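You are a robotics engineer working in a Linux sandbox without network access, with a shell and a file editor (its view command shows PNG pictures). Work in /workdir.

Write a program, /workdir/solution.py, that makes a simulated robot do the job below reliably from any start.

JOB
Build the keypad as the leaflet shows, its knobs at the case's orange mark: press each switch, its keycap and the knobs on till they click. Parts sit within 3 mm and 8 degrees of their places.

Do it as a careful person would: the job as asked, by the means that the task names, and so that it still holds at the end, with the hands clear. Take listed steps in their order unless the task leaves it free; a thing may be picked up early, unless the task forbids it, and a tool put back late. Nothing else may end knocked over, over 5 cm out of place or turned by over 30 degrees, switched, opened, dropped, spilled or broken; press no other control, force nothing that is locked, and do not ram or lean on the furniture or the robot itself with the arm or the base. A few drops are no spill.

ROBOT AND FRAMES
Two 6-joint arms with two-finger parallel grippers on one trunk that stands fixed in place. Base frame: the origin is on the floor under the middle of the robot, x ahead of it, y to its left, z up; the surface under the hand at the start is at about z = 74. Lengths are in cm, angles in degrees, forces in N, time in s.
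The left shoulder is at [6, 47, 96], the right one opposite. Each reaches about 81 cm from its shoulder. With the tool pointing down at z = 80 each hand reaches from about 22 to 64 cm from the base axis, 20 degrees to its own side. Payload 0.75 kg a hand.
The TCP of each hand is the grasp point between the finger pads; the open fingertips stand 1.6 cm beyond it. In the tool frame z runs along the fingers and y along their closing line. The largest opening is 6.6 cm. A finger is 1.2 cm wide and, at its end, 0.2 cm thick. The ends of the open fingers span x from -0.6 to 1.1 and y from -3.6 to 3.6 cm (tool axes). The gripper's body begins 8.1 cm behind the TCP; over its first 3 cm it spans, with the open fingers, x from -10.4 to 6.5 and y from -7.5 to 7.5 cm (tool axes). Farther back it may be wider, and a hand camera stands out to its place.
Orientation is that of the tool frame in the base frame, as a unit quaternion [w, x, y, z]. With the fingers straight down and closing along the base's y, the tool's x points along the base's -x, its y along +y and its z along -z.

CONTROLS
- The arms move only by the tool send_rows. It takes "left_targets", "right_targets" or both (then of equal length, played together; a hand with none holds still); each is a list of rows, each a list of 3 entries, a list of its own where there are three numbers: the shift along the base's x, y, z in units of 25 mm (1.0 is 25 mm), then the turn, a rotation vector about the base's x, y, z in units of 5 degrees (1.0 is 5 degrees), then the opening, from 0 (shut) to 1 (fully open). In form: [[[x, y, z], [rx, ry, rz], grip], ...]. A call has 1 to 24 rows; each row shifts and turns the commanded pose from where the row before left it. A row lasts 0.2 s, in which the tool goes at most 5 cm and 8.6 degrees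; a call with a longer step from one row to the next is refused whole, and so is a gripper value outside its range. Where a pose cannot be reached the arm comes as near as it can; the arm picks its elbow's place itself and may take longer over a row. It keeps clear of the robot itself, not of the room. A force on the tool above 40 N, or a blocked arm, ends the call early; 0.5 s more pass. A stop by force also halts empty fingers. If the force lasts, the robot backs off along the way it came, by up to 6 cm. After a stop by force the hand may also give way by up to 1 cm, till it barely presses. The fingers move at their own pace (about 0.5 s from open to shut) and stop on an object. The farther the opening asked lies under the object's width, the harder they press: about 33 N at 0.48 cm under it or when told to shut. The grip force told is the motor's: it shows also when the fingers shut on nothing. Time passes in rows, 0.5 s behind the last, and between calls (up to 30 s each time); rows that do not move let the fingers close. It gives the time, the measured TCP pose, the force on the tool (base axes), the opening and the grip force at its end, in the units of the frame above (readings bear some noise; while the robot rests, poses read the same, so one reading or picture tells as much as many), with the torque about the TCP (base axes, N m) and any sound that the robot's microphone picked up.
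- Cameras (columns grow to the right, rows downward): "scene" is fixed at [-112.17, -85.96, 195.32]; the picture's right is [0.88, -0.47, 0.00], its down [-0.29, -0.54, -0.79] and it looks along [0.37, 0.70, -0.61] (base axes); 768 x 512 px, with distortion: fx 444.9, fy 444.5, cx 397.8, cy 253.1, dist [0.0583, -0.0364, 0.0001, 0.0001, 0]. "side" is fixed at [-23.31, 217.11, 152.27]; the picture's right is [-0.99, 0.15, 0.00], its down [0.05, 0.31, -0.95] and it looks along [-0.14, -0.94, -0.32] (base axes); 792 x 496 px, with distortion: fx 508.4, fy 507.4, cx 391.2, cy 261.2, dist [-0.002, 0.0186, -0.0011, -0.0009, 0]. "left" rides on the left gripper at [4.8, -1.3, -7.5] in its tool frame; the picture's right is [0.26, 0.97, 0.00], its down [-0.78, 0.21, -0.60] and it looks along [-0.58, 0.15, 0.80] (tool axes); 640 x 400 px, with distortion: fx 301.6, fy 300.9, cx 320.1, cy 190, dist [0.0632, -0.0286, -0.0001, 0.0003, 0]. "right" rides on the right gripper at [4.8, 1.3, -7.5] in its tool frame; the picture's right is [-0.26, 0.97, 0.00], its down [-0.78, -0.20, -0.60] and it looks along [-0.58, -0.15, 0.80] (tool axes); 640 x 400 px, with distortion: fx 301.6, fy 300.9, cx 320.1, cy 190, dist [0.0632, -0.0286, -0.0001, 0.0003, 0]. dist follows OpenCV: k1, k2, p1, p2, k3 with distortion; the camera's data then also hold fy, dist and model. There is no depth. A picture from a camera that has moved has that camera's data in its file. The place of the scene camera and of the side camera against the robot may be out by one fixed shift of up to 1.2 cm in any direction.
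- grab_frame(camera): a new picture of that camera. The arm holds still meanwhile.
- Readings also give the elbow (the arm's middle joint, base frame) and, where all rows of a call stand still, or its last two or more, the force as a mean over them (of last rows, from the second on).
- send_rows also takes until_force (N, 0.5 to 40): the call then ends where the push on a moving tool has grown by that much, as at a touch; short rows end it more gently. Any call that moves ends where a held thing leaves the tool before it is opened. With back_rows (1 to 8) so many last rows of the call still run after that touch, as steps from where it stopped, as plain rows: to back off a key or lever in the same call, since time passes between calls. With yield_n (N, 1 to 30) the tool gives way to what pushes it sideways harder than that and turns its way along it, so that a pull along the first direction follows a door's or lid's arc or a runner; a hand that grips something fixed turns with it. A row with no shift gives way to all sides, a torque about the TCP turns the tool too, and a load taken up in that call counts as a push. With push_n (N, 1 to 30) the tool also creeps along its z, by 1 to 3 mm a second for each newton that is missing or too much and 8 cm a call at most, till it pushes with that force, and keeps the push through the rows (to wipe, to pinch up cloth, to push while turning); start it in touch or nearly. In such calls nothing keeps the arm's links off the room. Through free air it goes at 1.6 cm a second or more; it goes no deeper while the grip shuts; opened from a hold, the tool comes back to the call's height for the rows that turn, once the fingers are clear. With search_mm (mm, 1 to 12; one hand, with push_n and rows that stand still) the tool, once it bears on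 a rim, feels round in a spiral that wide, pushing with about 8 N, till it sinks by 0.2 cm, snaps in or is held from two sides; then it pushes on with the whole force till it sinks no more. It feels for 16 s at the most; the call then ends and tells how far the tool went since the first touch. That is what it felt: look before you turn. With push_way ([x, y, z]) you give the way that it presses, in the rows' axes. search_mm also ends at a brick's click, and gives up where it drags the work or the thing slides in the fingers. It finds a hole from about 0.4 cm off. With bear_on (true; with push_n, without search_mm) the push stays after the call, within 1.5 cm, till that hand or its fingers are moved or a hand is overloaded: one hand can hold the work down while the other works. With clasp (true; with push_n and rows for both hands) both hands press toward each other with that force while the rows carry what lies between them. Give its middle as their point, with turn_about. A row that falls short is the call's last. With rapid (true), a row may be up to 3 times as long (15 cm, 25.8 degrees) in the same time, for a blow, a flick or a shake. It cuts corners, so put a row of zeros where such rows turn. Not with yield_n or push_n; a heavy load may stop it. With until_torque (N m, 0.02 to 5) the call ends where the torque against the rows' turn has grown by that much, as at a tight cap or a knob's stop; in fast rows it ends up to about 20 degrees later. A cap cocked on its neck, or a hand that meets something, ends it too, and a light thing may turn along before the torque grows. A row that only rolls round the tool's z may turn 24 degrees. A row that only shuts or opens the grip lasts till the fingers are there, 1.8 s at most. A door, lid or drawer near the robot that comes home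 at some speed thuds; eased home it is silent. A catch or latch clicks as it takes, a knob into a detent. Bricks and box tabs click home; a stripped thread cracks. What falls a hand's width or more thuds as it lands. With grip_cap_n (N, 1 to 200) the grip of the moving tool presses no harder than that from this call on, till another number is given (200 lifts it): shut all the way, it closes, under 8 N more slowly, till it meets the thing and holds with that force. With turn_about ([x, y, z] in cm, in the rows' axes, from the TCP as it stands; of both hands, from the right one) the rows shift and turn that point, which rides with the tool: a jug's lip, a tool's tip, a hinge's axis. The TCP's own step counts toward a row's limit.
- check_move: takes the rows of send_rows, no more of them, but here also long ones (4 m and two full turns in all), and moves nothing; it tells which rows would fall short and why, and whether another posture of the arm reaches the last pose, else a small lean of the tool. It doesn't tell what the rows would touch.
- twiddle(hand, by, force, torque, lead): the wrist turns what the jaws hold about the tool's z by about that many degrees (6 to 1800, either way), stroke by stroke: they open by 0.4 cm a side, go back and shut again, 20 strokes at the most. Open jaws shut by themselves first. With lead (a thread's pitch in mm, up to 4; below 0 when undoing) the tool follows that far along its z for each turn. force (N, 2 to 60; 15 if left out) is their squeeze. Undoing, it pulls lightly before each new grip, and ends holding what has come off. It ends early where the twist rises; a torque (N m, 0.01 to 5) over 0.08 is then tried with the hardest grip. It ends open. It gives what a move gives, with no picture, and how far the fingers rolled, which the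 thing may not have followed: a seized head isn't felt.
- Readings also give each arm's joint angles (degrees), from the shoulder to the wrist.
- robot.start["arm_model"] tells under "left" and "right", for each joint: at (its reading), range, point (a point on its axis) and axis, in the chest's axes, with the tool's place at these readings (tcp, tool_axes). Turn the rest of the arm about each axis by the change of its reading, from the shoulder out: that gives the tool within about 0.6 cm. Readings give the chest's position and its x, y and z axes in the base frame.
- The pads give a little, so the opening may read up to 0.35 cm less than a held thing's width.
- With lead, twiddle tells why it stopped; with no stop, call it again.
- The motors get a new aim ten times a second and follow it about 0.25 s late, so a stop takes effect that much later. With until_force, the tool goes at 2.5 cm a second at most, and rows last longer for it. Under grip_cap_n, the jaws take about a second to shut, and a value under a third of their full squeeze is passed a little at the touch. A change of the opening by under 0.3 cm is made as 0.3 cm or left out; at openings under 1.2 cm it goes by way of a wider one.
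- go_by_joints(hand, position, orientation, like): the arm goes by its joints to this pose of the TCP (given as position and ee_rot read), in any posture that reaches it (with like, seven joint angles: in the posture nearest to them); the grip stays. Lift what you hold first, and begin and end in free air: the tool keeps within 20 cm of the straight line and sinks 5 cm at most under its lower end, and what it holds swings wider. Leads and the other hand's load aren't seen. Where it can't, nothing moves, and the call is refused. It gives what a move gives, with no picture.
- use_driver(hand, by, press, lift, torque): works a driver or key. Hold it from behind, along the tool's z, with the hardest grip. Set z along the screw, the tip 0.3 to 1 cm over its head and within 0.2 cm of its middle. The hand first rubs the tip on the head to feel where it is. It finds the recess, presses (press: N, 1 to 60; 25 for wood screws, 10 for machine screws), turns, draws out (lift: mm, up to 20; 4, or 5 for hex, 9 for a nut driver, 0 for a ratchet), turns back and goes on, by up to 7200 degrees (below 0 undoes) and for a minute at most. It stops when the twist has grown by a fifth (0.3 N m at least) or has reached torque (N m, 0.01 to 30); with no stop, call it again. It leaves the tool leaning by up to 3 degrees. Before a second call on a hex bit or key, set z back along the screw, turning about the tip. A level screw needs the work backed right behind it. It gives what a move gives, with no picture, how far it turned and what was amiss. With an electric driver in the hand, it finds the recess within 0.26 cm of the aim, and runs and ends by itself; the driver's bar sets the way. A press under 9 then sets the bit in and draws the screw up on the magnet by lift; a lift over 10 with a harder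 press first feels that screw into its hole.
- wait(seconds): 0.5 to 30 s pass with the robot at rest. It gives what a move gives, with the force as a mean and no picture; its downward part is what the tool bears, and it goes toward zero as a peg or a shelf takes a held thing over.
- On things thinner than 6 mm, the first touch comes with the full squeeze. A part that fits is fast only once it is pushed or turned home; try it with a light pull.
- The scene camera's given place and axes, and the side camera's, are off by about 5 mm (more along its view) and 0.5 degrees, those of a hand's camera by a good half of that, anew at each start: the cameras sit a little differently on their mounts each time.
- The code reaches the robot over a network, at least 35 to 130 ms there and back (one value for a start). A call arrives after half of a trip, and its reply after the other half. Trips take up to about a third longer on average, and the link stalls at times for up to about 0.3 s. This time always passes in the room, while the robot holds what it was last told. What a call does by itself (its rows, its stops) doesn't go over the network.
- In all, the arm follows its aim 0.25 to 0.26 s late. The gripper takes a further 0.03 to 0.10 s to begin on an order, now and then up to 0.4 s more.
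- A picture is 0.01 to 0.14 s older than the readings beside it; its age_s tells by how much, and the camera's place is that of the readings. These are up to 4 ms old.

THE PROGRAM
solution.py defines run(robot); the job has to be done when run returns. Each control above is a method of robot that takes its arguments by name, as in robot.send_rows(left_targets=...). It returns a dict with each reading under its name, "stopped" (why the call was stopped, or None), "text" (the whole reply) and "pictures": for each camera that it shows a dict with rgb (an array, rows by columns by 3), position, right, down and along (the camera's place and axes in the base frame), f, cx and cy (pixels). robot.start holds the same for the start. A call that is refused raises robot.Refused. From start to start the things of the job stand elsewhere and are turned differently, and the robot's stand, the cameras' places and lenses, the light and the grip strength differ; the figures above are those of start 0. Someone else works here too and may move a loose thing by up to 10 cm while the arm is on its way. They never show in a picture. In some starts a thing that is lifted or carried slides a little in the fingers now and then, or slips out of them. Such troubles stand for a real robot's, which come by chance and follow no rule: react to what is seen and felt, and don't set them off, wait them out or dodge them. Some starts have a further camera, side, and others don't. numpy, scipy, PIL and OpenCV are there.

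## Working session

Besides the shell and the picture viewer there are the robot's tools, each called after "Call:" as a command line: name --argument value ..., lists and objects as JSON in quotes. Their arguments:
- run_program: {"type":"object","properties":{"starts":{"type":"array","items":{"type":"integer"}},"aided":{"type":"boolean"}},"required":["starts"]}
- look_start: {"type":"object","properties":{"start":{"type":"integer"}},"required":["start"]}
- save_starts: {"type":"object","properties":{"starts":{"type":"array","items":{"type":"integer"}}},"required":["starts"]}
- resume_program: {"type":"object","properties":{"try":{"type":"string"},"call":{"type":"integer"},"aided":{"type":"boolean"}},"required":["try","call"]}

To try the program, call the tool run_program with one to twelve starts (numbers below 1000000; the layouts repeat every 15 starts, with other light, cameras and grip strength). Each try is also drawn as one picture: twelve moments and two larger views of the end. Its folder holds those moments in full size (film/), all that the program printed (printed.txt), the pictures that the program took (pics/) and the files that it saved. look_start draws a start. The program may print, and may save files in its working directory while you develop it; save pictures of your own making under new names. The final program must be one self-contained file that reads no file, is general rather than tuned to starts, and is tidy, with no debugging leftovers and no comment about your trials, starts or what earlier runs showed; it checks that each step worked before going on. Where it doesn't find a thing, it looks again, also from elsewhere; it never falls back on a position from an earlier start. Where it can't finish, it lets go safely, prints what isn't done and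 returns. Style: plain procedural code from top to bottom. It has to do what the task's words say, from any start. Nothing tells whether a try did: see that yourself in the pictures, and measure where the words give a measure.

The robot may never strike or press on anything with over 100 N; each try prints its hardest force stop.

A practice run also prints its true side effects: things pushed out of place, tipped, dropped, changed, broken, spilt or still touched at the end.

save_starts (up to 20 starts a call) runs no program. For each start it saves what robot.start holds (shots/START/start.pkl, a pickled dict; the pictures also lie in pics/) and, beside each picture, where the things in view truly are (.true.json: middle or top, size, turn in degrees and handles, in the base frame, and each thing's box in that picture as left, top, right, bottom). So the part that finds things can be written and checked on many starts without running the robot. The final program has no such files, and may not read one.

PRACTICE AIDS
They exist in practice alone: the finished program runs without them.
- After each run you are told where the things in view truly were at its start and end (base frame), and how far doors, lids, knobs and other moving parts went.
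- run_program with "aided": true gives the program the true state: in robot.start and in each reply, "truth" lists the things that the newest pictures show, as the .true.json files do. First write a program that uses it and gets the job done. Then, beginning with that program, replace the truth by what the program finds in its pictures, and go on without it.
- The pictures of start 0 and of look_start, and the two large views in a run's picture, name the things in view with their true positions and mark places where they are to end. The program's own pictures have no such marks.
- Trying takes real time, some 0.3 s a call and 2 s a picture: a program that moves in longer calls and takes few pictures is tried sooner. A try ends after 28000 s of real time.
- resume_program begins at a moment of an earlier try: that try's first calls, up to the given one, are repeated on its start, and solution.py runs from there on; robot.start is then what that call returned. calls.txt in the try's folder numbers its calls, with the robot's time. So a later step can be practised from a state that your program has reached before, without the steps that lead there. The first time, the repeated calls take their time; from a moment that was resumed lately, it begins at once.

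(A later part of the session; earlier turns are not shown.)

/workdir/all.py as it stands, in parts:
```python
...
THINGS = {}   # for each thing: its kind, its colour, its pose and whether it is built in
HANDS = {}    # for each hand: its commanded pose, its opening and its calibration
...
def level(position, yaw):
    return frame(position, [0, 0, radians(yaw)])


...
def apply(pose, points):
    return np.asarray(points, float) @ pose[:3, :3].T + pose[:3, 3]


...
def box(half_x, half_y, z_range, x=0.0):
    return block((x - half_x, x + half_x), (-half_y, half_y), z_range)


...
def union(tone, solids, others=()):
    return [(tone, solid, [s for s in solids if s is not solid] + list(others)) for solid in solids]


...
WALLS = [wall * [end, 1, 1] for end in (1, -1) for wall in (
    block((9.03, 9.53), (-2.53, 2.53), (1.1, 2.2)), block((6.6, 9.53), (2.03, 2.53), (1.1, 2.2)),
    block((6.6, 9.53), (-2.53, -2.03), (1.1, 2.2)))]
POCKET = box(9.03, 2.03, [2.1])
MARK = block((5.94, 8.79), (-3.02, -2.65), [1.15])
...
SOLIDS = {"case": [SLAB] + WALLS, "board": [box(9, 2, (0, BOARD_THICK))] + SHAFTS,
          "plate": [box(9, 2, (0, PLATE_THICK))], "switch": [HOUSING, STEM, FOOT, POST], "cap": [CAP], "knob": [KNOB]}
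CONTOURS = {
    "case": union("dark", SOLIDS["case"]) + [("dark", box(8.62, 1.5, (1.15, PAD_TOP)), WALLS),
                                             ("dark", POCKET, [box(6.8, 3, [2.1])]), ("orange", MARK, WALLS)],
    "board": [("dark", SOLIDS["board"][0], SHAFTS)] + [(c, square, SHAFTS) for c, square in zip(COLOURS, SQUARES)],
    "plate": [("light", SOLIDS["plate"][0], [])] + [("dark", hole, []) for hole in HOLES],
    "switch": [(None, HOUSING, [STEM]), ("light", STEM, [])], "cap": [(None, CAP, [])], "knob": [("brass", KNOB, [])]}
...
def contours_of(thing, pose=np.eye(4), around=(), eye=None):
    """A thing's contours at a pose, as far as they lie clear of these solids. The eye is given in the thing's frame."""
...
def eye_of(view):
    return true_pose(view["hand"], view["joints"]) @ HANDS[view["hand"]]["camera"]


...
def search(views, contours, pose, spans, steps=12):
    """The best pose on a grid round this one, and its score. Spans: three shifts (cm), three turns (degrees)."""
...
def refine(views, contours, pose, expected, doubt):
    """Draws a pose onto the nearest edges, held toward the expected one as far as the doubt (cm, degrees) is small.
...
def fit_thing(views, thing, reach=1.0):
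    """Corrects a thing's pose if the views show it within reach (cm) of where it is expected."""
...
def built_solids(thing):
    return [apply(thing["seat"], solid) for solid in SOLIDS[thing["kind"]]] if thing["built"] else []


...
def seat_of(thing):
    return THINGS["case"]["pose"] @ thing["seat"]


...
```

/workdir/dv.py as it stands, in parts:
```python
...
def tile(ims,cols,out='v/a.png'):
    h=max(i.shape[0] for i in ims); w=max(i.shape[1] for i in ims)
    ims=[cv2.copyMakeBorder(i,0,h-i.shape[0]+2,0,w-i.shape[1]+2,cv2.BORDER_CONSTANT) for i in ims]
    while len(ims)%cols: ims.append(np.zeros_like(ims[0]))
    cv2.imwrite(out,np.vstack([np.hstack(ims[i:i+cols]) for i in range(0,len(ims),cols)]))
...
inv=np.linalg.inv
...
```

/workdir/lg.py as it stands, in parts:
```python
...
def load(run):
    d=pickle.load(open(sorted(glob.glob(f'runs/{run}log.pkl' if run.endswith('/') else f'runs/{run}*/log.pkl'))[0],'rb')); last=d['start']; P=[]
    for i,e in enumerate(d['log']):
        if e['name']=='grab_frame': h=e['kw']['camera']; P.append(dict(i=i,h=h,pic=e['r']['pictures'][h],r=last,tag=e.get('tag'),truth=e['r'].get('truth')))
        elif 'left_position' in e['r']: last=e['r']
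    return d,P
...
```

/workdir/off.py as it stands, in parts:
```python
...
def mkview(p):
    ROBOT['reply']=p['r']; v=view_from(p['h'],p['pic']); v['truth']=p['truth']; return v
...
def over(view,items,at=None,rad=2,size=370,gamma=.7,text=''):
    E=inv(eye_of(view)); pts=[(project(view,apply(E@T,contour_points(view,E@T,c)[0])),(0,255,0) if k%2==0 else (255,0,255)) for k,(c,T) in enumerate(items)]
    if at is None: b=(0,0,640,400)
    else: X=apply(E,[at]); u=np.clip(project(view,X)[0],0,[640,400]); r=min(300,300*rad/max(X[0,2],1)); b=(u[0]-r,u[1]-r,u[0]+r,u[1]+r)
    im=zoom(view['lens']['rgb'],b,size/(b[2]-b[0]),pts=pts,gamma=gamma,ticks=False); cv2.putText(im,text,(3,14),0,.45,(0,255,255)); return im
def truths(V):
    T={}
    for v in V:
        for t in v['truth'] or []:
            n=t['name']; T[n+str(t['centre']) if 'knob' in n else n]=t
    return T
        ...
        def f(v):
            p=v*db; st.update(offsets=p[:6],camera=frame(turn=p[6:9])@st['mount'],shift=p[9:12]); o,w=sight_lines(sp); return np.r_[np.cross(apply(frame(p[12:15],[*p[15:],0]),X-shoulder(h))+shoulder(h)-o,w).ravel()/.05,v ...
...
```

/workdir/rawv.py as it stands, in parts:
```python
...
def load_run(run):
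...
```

View /workdir/v/a.png

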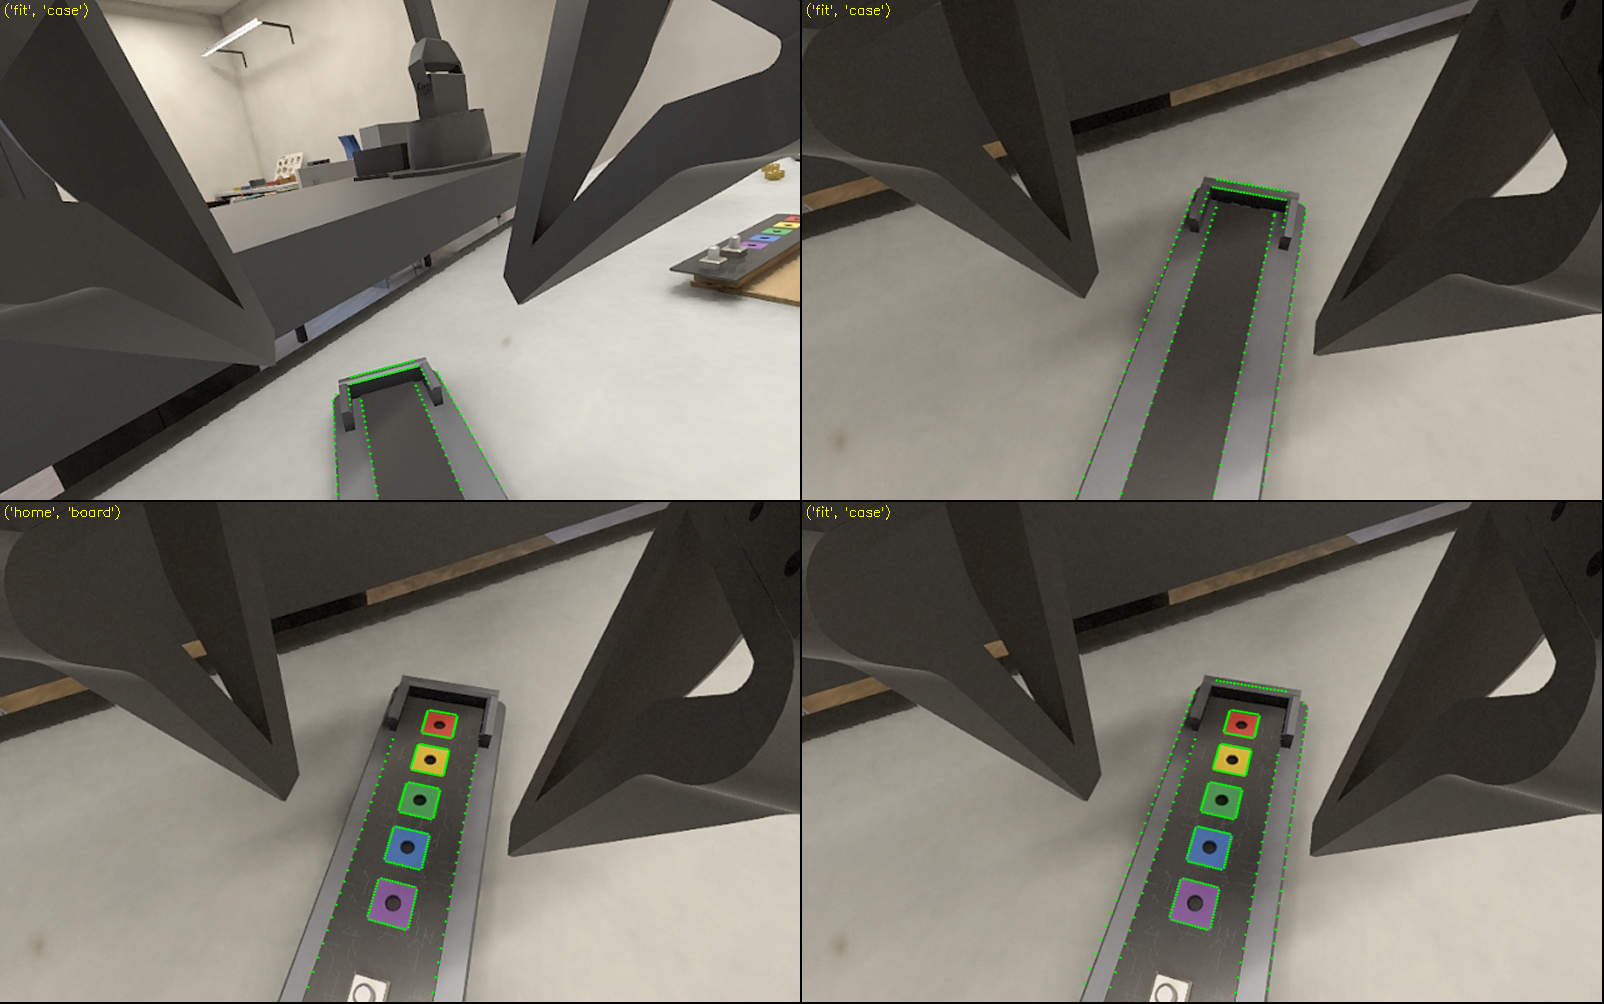

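```bash
cd /workdir && cat > t55.py <<'E'
from rawv import *
import copy
def flat(views,thing):
    case=THINGS['case']; seat=seat_of(thing)
    on=built_solids(THINGS['board'])+built_solids(THINGS['plate'])
    bare=union('dark',SOLIDS['case'],on)+[('dark',POCKET,[box(6.8,3,[2.1])])]*(thing['kind']=='board')+[('orange',MARK,WALLS+on)]
    own=contours_of(thing,thing['seat'],WALLS+built_solids(THINGS['board'])[1:]*(thing['kind']=='plate'))
    out=[]
    for c in (bare,own):
        p,_=search(views,c,case['pose'],[.5,.2,.4,0,2.5,0],4)
        for _ in range(2): p,s=refine(views,c,p,case['pose'],[.5,.5,.5,1,3,1])
        out.append((p,s.mean()))
    D=inv(out[0][0])@out[1][0]; e=np.array([[-9,0,1.7],[9,0,1.7]])
    return np.r_[(apply(D,e)-e).ravel(),out[0][1],out[1][1]]
if __name__=='__main__':
  V=load_run('046_start105')
  case,board=THINGS['case'],THINGS['board']
  case['pose']=level(case['pose'][:3,3]+[33.1-50.3,-2.1-6.7,0],-40); fit_thing([V(140)],case)
  board['built']=True; print(flat([V(182)],board)); THINGS['plate']['built']=True; print(flat([V(226)],THINGS['plate']))
  for run in [f[5:] for f in sorted(glob.glob(f'runs/045*/'))]:
    d,P=lg.load(run); o=run
    for i,x in enumerate(d['notes']):
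        if x['a'][0]=='sunk': sunk=x['k']['at']
        if x['a'][0]=='home' and x['a'][1] in('board','plate'):
            H,T=copy.deepcopy(x['state']); HANDS.update(H); THINGS.update(T); off.read_joints=read_joints
            v=mkview(next(p for p in P if p['pic'] is x['k']['show'][0])); o+=f" {flat([v],THINGS[x['a'][1]])} {sunk[[0,2]]} {x['k']['d'][0]:.2f} |"
    print(o[9:])
E
python t55.py
```

```text
[ 0.2  -0.06 -0.15  0.19  0.01  0.51  0.99  1.  ]
[ 0.62 -0.02 -0.16  0.6   0.34  0.47  0.99  0.95]
75/ [-0.19 -0.02 -0.12 -0.19 -0.03 -0.16  0.99  1.  ] [-0.03  0.22] -0.21 | [-0.12 -0.02 -0.17 -0.12 -0.01 -0.18  0.99  0.99] [0.06 0.27] 0.00 |
76/ [-0.22 -0.02 -0.16 -0.22 -0.01 -0.13  0.96  1.  ] [-0.1   0.12] -0.18 | [-0.47  0.01 -0.26 -0.47 -0.02 -0.06  0.94  0.93] [0.03 0.36] 0.00 |
78/ [ 0.04  0.07 -0.25  0.04 -0.01  0.01  0.99  1.  ] [ 0.1  -0.05] 0.09 | [ 0.06  0.05 -0.3   0.06  0.   -0.1   0.99  0.99] [-0.04  0.18] 0.05 |
79/ [ 0.05 -0.05 -0.14  0.04  0.03  0.55  0.99  1.  ] [0.06 0.22] 0.01 | [-0.13  0.03 -0.19 -0.13  0.01 -0.16  0.99  1.  ] [-0.05  0.18] -0.14 |
81/ [-0.17 -0.05 -0.15 -0.17 -0.03 -0.1   0.99  1.  ] [-0.18 -0.11] -0.14 | [-0.11  0.01 -0.23 -0.11 -0.01 -0.26  0.99  0.9 ] [-0.02  0.17] 0.01 |
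82/ [-0.   -0.02 -0.15 -0.01 -0.    0.51  0.97  0.99] [0.05 0.22] -0.02 | [-0.04 -0.02 -0.12 -0.04 -0.03 -0.11  0.92  1.  ] [-0.11 -0.18] -0.03 |
84/ [ 0.01  0.04 -0.28  0.01 -0.04  0.04  0.99  0.97] [ 0.08 -0.11] 0.07 | [-0.    0.05 -0.32 -0.01  0.01 -0.08  0.99  0.96] [0.03 0.24] 0.00 |
85/ [ 0.02  0.08 -0.32  0.01  0.01  0.03  1.    1.  ] [ 0.07 -0.1 ] 0.07 | [ 0.05  0.04 -0.31  0.05 -0.02 -0.09  0.99  0.96] [-0.09  0.21] 0.03 |
87/ [-0.22 -0.02 -0.15 -0.22 -0.02 -0.13  1.    1.  ] [-0.08  0.15] -0.23 | [-0.46  0.02 -0.22 -0.46  0.   -0.16  0.95  0.86] [0.14 0.22] -0.00 |
88/ [ 0.03  0.01 -0.18  0.02 -0.01  0.55  0.98  1.  ] [0.11 0.19] 0.04 | [ 0.26 -0.03 -0.25  0.24  0.09  0.5   0.99  0.99] [0.06 0.2 ] 0.18 |
89/ [ 0.08  0.06 -0.26  0.07 -0.02  0.02  1.    0.99] [-0.03  0.18] 0.11 | [ 0.05  0.04 -0.28  0.05  0.01 -0.1   0.99  0.96] [-0.06  0.34] -0.04 |
97/ [ 0.01  0.05 -0.27  0.01 -0.02  0.04  1.    1.  ] [0.01 0.2 ] 0.12 | [-0.01  0.07 -0.31 -0.01 -0.04 -0.06  1.    0.96] [-0.01  0.08] -0.01 |
```

```bash
cd /workdir && cat > t56.py <<'E'
from off import *
import copy
ims=[]
for run in [f[5:] for f in sorted(glob.glob(f'runs/045*/'))]:
    d,P=lg.load(run); o=run[9:]
    for i,x in enumerate(d['notes']):
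        if x['a'][0]=='home' and x['a'][1] in('board','plate','red switch'):
            H,T=copy.deepcopy(x['state']); HANDS.update(H); THINGS.update(T)
            v=mkview(next(p for p in P if p['pic'] is x['k']['show'][0])); T=truths([v]); c=T['keypad case']
            for n in ('keypad board','switch plate')[:1+(x['a'][1]!='board')]:
                if n in T: t=T[n]; z=(complex(*t['centre'][:2])-complex(*c['centre'][:2]))*np.exp(-1j*np.radians(c['yaw'])); o+=' %.2f %.1f'%(z.real,t['centre'][2])
            o+=' |'
            if x['a'][1]=='board' and run[9:11] in('75','76','78','81','85','87'):
                b=THINGS['board']; cp=THINGS['case']['pose']; own=contours_of(b,b['seat'],WALLS)
                p,_=search([v],own,cp,[.3,.2,0,0,0,0]); p,_=refine([v],own,p,cp,[.5,.5,.5,1,3,1])
                ims.append(over(v,[(CONTOURS['case'],p),(CONTOURS['case'],cp)],apply(p,[-8.5 if apply(inv(p),eye_of(v)[:3,3])[0]>0 else 8.5,0,2]),3,500,text=run))
    print(o)
tile(ims,3)
E
python t56.py
```

```text
75/ -0.08 76.4 | 0.00 76.4 -0.08 75.9 | 0.00 76.4 -0.08 75.9 | 0.00 76.4 -0.14 75.9 |
76/ 0.00 76.4 | 0.07 76.4 0.00 75.9 | -0.07 76.4 0.00 75.9 | -0.07 76.4 0.00 75.9 | 0.00 76.4 0.00 75.9 |
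78/ 0.00 76.4 | 0.00 76.4 0.00 75.9 | 0.00 76.4 0.00 75.9 | 0.00 76.4 0.00 75.9 |
79/ 0.14 76.7 | 0.00 76.4 0.00 75.9 | 0.00 76.4 0.00 75.9 | 0.00 76.4 0.00 75.9 |
81/ -0.02 76.4 | 0.00 76.4 0.00 75.9 | -0.10 76.4 0.00 75.9 | -0.10 76.4 0.00 75.9 |
82/ 0.22 76.7 | 0.00 76.4 0.00 75.9 | 0.00 76.4 0.00 75.9 | 0.00 76.4 0.00 75.9 | 0.00 76.4 0.00 75.9 |
84/ -0.10 76.4 | -0.10 76.4 -0.10 75.9 | -0.10 76.4 -0.10 75.9 | -0.10 76.4 -0.10 75.9 | -0.10 76.4 -0.10 75.9 |
85/ 0.00 76.4 | 0.00 76.4 0.00 75.9 | 0.00 76.4 0.00 75.9 | 0.00 76.4 0.00 75.9 |
87/ -0.09 76.4 | 0.00 76.4 -0.09 75.9 | 0.00 76.4 -0.05 75.9 | 0.00 76.4 -0.05 75.9 | 0.00 76.4 0.00 75.9 |
88/ 0.20 76.7 | 0.30 76.7 0.40 76.3 | 0.40 76.7 0.40 76.3 | 0.40 76.7 0.50 76.3 |
89/ 0.00 76.4 | 0.00 76.4 0.00 75.9 | 0.00 76.4 0.00 75.9 | 0.00 76.4 0.00 75.9 |
97/ 0.00 76.4 | 0.00 76.4 0.00 75.9 | 0.00 76.4 0.02 75.9 | 0.00 76.4 0.00 75.9 |
```

View /workdir/v/a.png

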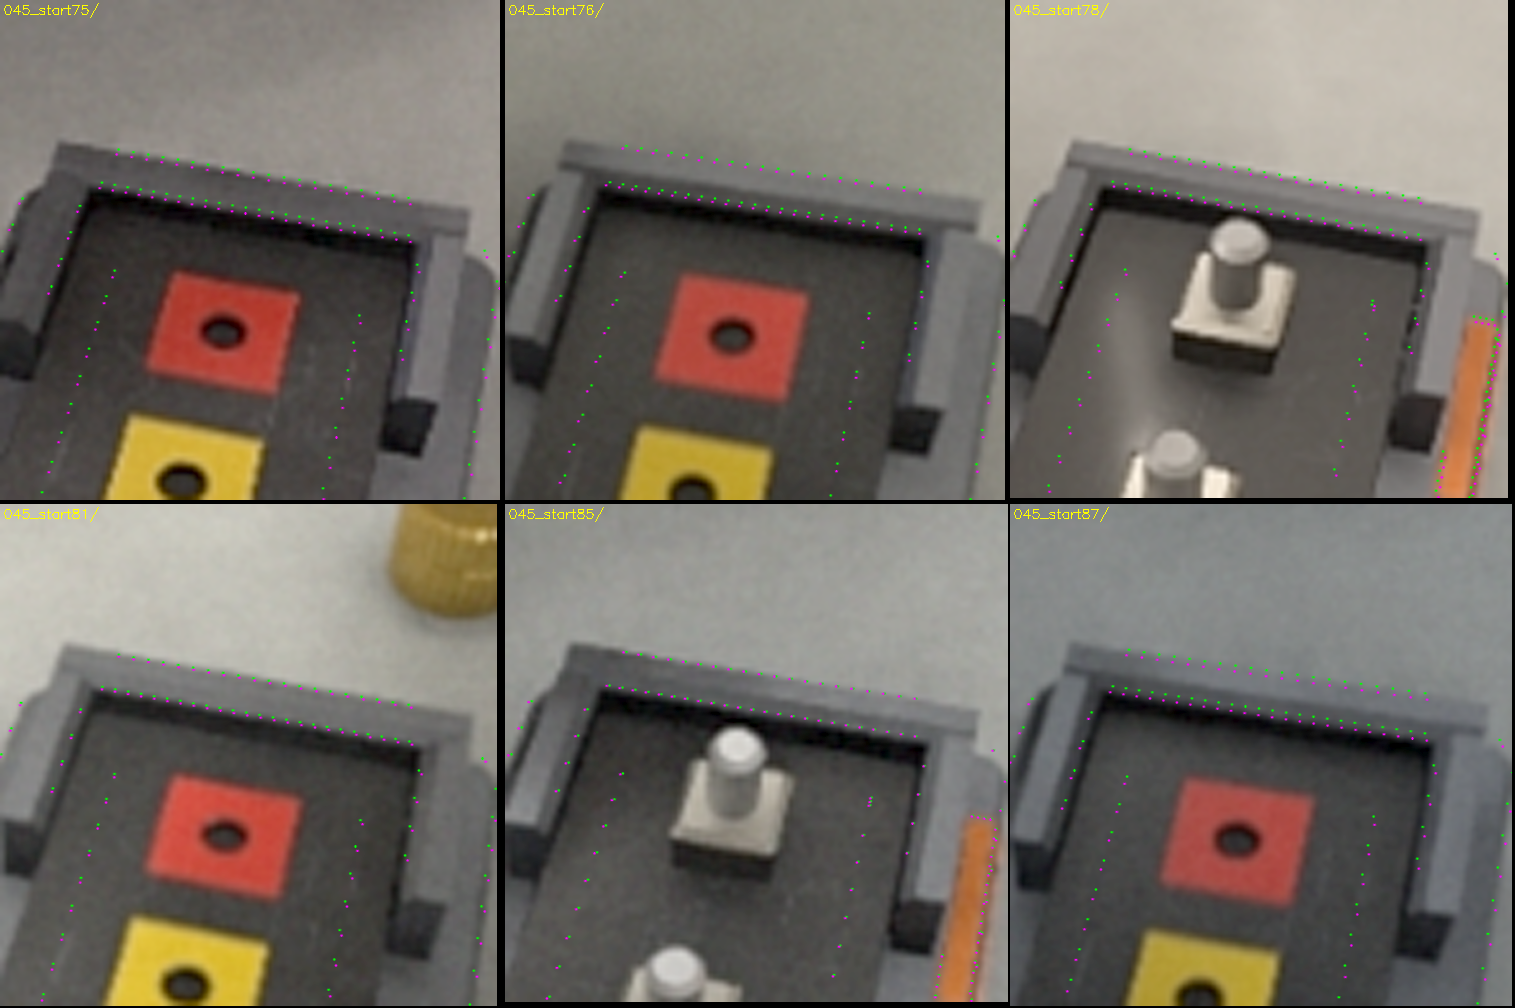

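```bash
cd /workdir && ls && cat mk mkf && wc -l p?.py && cat p6.py
```

```text
all.py
an1.py
an2.py
an3.py
an4.py
an5.py
an6.py
an7.py
b0.py
ba1.pkl
ba1.py
ba2.py
ba3.py
ba4.py
bak
cal1.py
cal2.py
cams5.pkl
cams8.pkl
common.py
dev.py
drop.py
ds.py
dv.py
ed.py
ef.py
ev.py
exp.py
exp_drop.py
exprun.py
final1.py
jl.py
kin.py
lay.py
lg.py
mk
mkf
mkn.py
mkr.py
mont.py
ms.py
nt.py
off.py
old
p1.py
p2.py
p3.py
p4.py
p5.py
p6.py
part.py
pics
raw.py
rawv.py
runs
sh.py
shots
solution.py
start0
t1.py
t10.py
t11.py
t12.py
t13.py
t14.py
t15.py
t16.py
t17.py
t18.py
t19.py
t2.py
t20.py
t21.py
t22.py
t23.py
t24.py
t25.py
t26.py
t27.py
t28.py
t29.py
t3.py
t30.py
t31.py
t32.py
t33.py
t34.py
t35.py
t36.py
t37.py
t38.py
t39.py
t4.py
t40.py
t41.py
t42.py
t43.py
t44.py
t45.py
t46.py
t47.py
t48.py
t49.py
t5.py
t50.py
t51.py
t52.py
t53.py
t54.py
t55.py
t56.py
t6.py
t7.py
t8.py
t9.py
tl.py
tr.py
v
cat p[0-9].py dev.py > solution.py
cat p[0-9].py | grep -v '^ *note(' > solution.py
  307 p1.py
  274 p2.py
  129 p3.py
  338 p4.py
  182 p5.py
  347 p6.py
 1577 total
# ---------------------------------------------------------------- picking and placing

# How far above its seat a part first meets what it goes into.
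ENTRIES = {"board": 0.7, "plate": 0.55, "switch": 0.55, "cap": 0.4, "knob": 1.0}


def confirm(view, thing):
    if not still_there([view], thing):
        raise Trouble(f"the {thing['name']} isn't where it was")


def fit_held(view, thing):
    """Measures how a thing sits in the fingers. It can turn only about the place where they pinch it."""
    state, hand_at = HANDS[view["hand"]], true_pose(view["hand"], view["joints"])
    if not holds(view["hand"], thing):
        raise Trouble(f"the {thing['name']} has left the fingers")
    pinch = frame(state["grip"][:3, 3])
    contours = contours_of(thing, inv(pinch), eye=state["grip"] @ state["camera"])
    expected = hand_at @ inv(state["grip"]) @ pinch
    if thing["kind"] == "plate":    # in the hand's shadow its rim is no lighter than the table
        contours = contours[1:]
    roll = {"switch": 6, "plate": 0.5}.get(thing["kind"], 1)
    if thing["kind"] in SMALL:
        spans, doubt = [0.4, 0.1, 0.1, 2 * roll, 0, 0], [0.15, 0.04, 0.06, roll, 1.5, 1]
    else:
        spans, doubt = [0.5, 0, 0.3, 0, 8, 0], [0.5, 0.05, 0.15, roll, 3, 0.5]
    pose, _ = search([view], contours, expected, spans)
    pose, support = refine([view], contours, pose, expected, doubt)
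    note("held", thing["name"], n=len(support), sup=support.mean(), d=np.r_[(inv(expected) @ pose)[:3, 3], degrees(turn_of(inv(expected) @ pose))], tilt=tilt_of(pose), show=(view, contours, pose))
    if len(support) > 15 and support.mean() > 0.6:
        state["grip"] = pinch @ inv(pose) @ hand_at
    state["load"] = [apply(inv(state["grip"]), solid) for solid in SOLIDS[thing["kind"]]]
    return without_load(view)


def without_load(view):
    state = HANDS[view["hand"]]
    blank_out(view, inv(state["camera"]), state["load"])
    return view


def holds(hand, thing):
    return abs(reading(hand, "gripper_width") - WIDTHS[thing["kind"]] + 0.1) < 0.35


def pick(hand, thing, grip, taken_as):
    state = HANDS[hand]
    turned = inv(thing["pose"]) @ taken_as
    state["opening"] = WIDEST
    confirm(look_from(hand, hover(taken_as @ grip)), thing)
    state["opening"] = min(np.ptp(apply(inv(turned), SOLIDS[thing["kind"]][0])[:, 1]) + 1.0, WIDEST)
    thing["origin"] = thing["pose"] @ turned
    descend(hand, thing["origin"] @ grip, np.zeros(3), 0.11 if thing["kind"] == "switch" else 0.16)
    # Fingers that snap shut on a switch jolt its neighbours off the holder.
    set_fingers(hand, 0, grip_cap_n=4)
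    set_fingers(hand, 0, grip_cap_n=200)
    note("grip", thing["name"], width=reading(hand, "gripper_width"), lean=degrees(np.arcsin(-grip[2, 0])))
    if not holds(hand, thing):
        let_go(hand)
        raise Trouble(f"the fingers missed the {thing['name']}")
    state.update(held=thing, grip=frame((inv(thing["origin"]) @ hand_pose(hand) - grip)[:3, 3] * [1, 0, 1]) @ grip)
    return fit_held(look(hand), thing)


def let_go(hand, room=1.4):
    HANDS[hand].update(held=None, load=[])
    set_fingers(hand, reading(hand, "gripper_width") + room)
    rise(hand)
    set_fingers(hand, WIDEST)


def slide_case(hand, grip, move):
    case = THINGS["case"]
    pick(hand, case, grip, case["pose"])
    poses = [slide_poses(case["pose"], move[None], share)[0] @ HANDS[hand]["grip"]
             for share in np.r_[0, eased(int(6 + max(1.5 * norm(move[:2]), abs(move[2]) / 3)))]]
    joints = joints_for(hand, np.array(poses)) + radians(SLIDING_LEAD)
    play(hand, joint_path(hand, joints[0], 3) + [forward(hand, angles) for angles in joints])
    push(hand, read_joints(hand), -3)
    reached = hand_pose(hand) @ inv(HANDS[hand]["grip"])
    case["pose"] = level([*reached[:2, 3], TABLE], yaw_of(reached))
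    let_go(hand)
    confirm(look(hand), case)


def lower(hand, target, entry, tolerance):
    """Lowers what the hand holds toward a target pose, lined up by this height above it, till it rests.
    Gives how far above the target that is."""
    grip = HANDS[hand]["grip"]
    point, goal = inv(grip)[:3, 3], target[:3, 3]
    descend(hand, raised(target @ grip, entry + 0.2), point, tolerance)
    for _ in range(6):
        miss = goal - apply(hand_pose(hand), point)
        if ROBOT["sounds"] or miss[2] > 0.15 or reading(hand, "ft_force")[2] > 8:
            break
        steer(hand, np.r_[np.clip(miss[:2], -0.15, 0.15), np.clip(miss[2], -0.7, -0.3)])
    note("sunk", _, at=apply(inv(target) @ hand_pose(hand), point), f=reading(hand, "ft_force"))
    return apply(hand_pose(hand), point)[2] - goal[2]


def snapped():
    return ROBOT["sounds"][-1:] in (["snap"], ["click"])


def goes_in(hand, thing, target):
    """Tries to set a part in. A cap or a knob would topple from its stem, so it is pressed on while it is held."""
    height = lower(hand, target, ENTRIES[thing["kind"]], 0.11)
    if thing["kind"] not in ("cap", "knob"):
        return height < ENTRIES[thing["kind"]] - 0.12
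    for _ in range(6 if height < 0.7 * ENTRIES[thing["kind"]] else 0):
        if not snapped() and reading(hand, "ft_force")[2] < 19:
            steer(hand, np.array([0, 0, -0.25]))
    note("onstem", snapped(), at=(inv(target) @ hand_pose(hand) @ inv(HANDS[hand]["grip"]))[:3, 3], f=reading(hand, "ft_force"))
    return snapped()


def put_down(hand, thing, target):
    fit_held(look_from(hand, hover(target @ HANDS[hand]["grip"])), thing)
    lower(hand, target, 0.4, 0.12 if thing["kind"] == "switch" and foot_of(thing, target) > TABLE + 0.4 else 0.5)
    thing["pose"] = None if thing["kind"] in SMALL else target
    let_go(hand)
    if thing["kind"] in SMALL:
        examine(apply(target, [0, 0, 0.7]), [thing])
    else:
        confirm(look_from(hand, hover(target @ HANDS[hand]["grip"])), thing)


def move_aside(thing, plan):
    cost, hand, grip, taken_as, target = plan
    note("aside", thing["name"], cost, hand, at=target[:3, 3], tilt=tilt_of(target), yaw=yaw_of(target))
    if np.isinf(cost):
        raise Trouble(f"the {thing['name']} is out of reach")
    pick(hand, thing, grip, taken_as)
    rise(hand)
    put_down(hand, thing, target)


def sits(view, thing):
    """Whether a view shows a part in its place on the keypad."""
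    kind, seat = thing["kind"], seat_of(thing)
    around = [solid for other in THINGS.values() for solid in built_solids(other)[:2]
              if other["kind"] in SMALL and other["seat"][0, 3] != thing["seat"][0, 3]]
    around = [apply(inv(thing["seat"]), solid) for solid in (around if kind in SMALL else WALLS)]
    contours = contours_of(thing, around=around)
    turn = 8 if kind in ("switch", "cap") else 0.1 if kind == "knob" else 1
    pose, _ = search([view], contours, seat, [0.3, 0.3, 0, 0, 0, turn])
    pose, support = refine([view], contours, pose, seat, [0.3, 0.3, 0.05, 0.3, 0.3, turn])
    corners = SOLIDS[kind][0]
    farthest = norm(apply(pose, corners) - apply(seat, corners), axis=1).max()
    note("home", thing["name"], n=len(support), sup=support.mean(), d=np.r_[(inv(seat) @ pose)[:3, 3], degrees(turn_of(inv(seat) @ pose))], far=farthest, show=(view, contours, pose))
    return len(support) > 15 and support.mean() > 0.72 and farthest < 0.3


def check_seat(hand, thing, spot):
    """Makes sure that a part sits in its place; the case may have given way a little under it."""
    view = look_from(hand, hover(THINGS["case"]["pose"] @ spot))
    if sits(view, thing):
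        return
    if fit_thing([view], THINGS["case"]) and sits(view, thing):
        return
    thing.update(built=False, pose=raised(seat_of(thing), 0.3))
    if thing["kind"] in SMALL:
        thing["pose"] = None
        examine(apply(seat_of(thing), [0, 0, 0.7]), [thing])
        thing["built"] = (thing["pose"] is not None and tilt_of(thing["pose"]) < 5
                          and norm((thing["pose"] - seat_of(thing))[:3, 3]) < 0.4)
    if not thing["built"]:
        raise Trouble(f"the {thing['name']} doesn't sit in its place")


def look_past_load(hand, thing, view):
    """The board and the plate hide the case below them, so the hand moves aside to see that it is still there."""
    case = THINGS["case"]
    rim = apply(case["pose"], [[x, y, 1] for x in range(-10, 11, 2) for y in (-3, 3)])
    poses = [above(seat_of(thing) @ level([x, y, 0], yaw) @ HANDS[hand]["grip"])
             for x in range(-12, 13, 4) for y in range(-12, 13, 4) for yaw in (-30, 0, 30)]
    poses = [pose for pose in poses if leeway(hand, pose) > 0]
    poses.sort(key=lambda pose: -sight_of(dict(view, joints=joints_for(hand, pose)), rim))
    for pose in poses[:9:4]:
        rise(hand)
        travel(hand, pose)
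        if fit_thing([without_load(look(hand))], dict(case), 0.6):
            return
    case["pose"] = None
    raise Trouble("the case isn't where it was")


def within_reach(hand, target):
    """A target for what the hand holds, tilted a little if the arm can't reach it otherwise."""
    tilts = np.array(list(itertools.product(range(-9, 10, 3), range(-9, 10, 3), [0])))
    targets = np.array([target @ frame(turn=radians(tilt)) for tilt in tilts])
    margin = np.minimum(*[leeway(hand, raised(targets @ HANDS[hand]["grip"], height)) for height in (0, 5)])
    return targets[(norm(tilts, axis=1) - 5 * np.minimum(margin, 0)).argmin()]


def fit_in(hand, thing):
    state, case = HANDS[hand], THINGS["case"]
    spot = thing["seat"] @ state["grip"]
    for nudge in (0, 0, 0.12, -0.12):
        rise(hand)
        ROBOT["sounds"].clear()
        view = fit_held(look_from(hand, hover(case["pose"] @ spot)), thing)
        if thing["kind"] in SMALL:
            confirm(view, case)
        if goes_in(hand, thing, within_reach(hand, seat_of(thing) @ frame([nudge, 0, 0]))):
            break
    else:
        raise Trouble(f"the {thing['name']} doesn't go in")
    thing["built"] = True
    let_go(hand, 2.5)
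    check_seat(hand, thing, spot)
    thing["done"] = thing["kind"] not in SMALL or snapped()


def press(thing):
    """Presses a part home with the shut fingertips."""
    case = THINGS["case"]
    top = thing["seat"] @ frame([0, 0, 0.1 + max(solid[:, 2].max() for solid in SOLIDS[thing["kind"]])])
    hand, spot, corner = plan_press(case["pose"] @ top)
    HANDS[hand]["opening"] = WIDEST
    confirm(look_from(hand, hover(case["pose"] @ top @ spot)), case)
    HANDS[hand]["opening"] = 0
    descend(hand, raised(case["pose"] @ top @ spot, 0.3), corner, 0.17)
    steer(hand, np.array([0, 0, -0.65]))
    joints = read_joints(hand)
    for force in range(3, 25, 2):
        push(hand, joints, force, 3)
        if snapped() or norm(reading(hand, "ft_force")) > 31:
            break
    note("pressed", thing["name"], ROBOT["sounds"][:], f=reading(hand, "ft_force"), at=apply(inv(case["pose"] @ top) @ hand_pose(hand), corner))
    push(hand, joints, 0)
    rise(hand)
    set_fingers(hand, WIDEST)
    check_seat(hand, thing, top @ spot)
    thing["done"] = snapped()


def place_case():
    """The case is too heavy to lift, so it is slid to where both hands reach it well."""
    case = THINGS["case"]
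    gain, hand, grip, move, swept, in_way = plan_case()
    note("slide", gain, hand, move, [part["name"] for part in in_way])
    if gain < 8:
        case["done"] = True
    elif in_way:
        seat = slide_poses(case["pose"], move[None], 1)[0] @ in_way[0]["seat"]
        move_aside(in_way[0], plan_aside(in_way[0], seat, [swept]))
    else:
        slide_case(hand, grip, move)


def recover(hand):
    """Brings a hand back into free air. What it still holds goes back, or on a free place if it is small."""
    thing = HANDS[hand]["held"]
    if thing and not holds(hand, thing):
        thing["pose"] = None
    if not thing or thing["pose"] is None or thing["kind"] == "case":
        let_go(hand)
    rise(hand)
    take_command(hand)
    if HANDS[hand]["held"]:
        places = free_places(thing) if thing["kind"] in SMALL else []
        targets = np.array([thing["origin"]]
                           + [lying(thing, place, yaw, 0) for place in places for yaw in range(0, 360, 30)])
        put_down(hand, thing, targets[strain(hand, targets @ HANDS[hand]["grip"]).argmin()])


def unload(hand):
    """Lowers a hand till what it holds rests on whatever lies below, and lets go."""
    HANDS[hand]["held"]["pose"] = None
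    for _ in range(30):
        if reading(hand, "ft_force")[2] < 8 and hand_pose(hand)[2, 3] > TABLE + 0.8:
            steer(hand, np.array([0, 0, -0.7]))
    let_go(hand)


def advance(thing):
    """Takes the next step toward building a part in."""
    case = THINGS["case"]
    missing = [name for name, other in THINGS.items() if other["pose"] is None]
    if len(missing) == len(THINGS):
        return survey()
    if "case" in missing or thing["name"] in missing or (missing and not ROBOT["rounds"]):
        return look_round()
    if thing["built"]:
        return press(thing)
    if not case["done"]:
        return place_case()
    if is_tipped(thing):
        return move_aside(thing, plan_righting(thing))
    seat = seat_of(thing)
    cost, hand, grip, taken_as, _ = plan_carry(thing, seat[None])
    note("plan", thing["name"], cost, hand)
    if cost > 4 and thing["kind"] in SMALL:
        detour = plan_aside(thing, seat)
        if detour[0] < cost + (2 if thing["origin"] is None and thing["kind"] != "switch" else -12):
            return move_aside(thing, detour)
    if np.isinf(cost):
        case["done"] = False
        raise Trouble(f"the {thing['name']} is out of reach")
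    if thing["kind"] in SMALL:
        pick(hand, thing, grip, taken_as)
    else:
        confirm(look_from(hand, hover(seat @ grip)), case)
        look_past_load(hand, thing, pick(hand, thing, grip, taken_as))
    fit_in(hand, thing)


def succeeds(step, subject):
    """Takes a step, and tells whether it went without trouble."""
    try:
        step(subject)
    except (Trouble, ROBOT["robot"].Refused) as trouble:
        note("TROUBLE", str(trouble))
        print(f"A step failed: {trouble}")
        return False
    return True


def build_in(thing):
    """Works on a part till it is built in, or till that has taken too many steps. The hands end empty."""
    note("begin", thing["name"])
    for _ in range(18):
        if not succeeds(advance, thing):
            hand = ROBOT["hand"]
            if not any(succeeds(recover, hand) for _ in range(3)) and HANDS[hand]["held"]:
                succeeds(unload, hand)
        if thing["done"]:
            return True
    return False


def run(robot):
    ROBOT.update(robot=robot, reply=robot.start, sounds=[], hand="right", rounds=0)
    list_things()
    for hand in SIDE:
        wake(hand)
    for hand in SIDE:
        succeeds(take_command, hand)
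    parts = [thing for thing in THINGS.values() if thing["kind"] != "case"]
    for part in parts:
        if not build_in(part):
            break
    for hand in SIDE:
        succeeds(park, hand)
    left = [part["name"] for part in parts if not part["done"]]
    print("Not built in: " + ", ".join(left) if left else "The keypad is built.")
```

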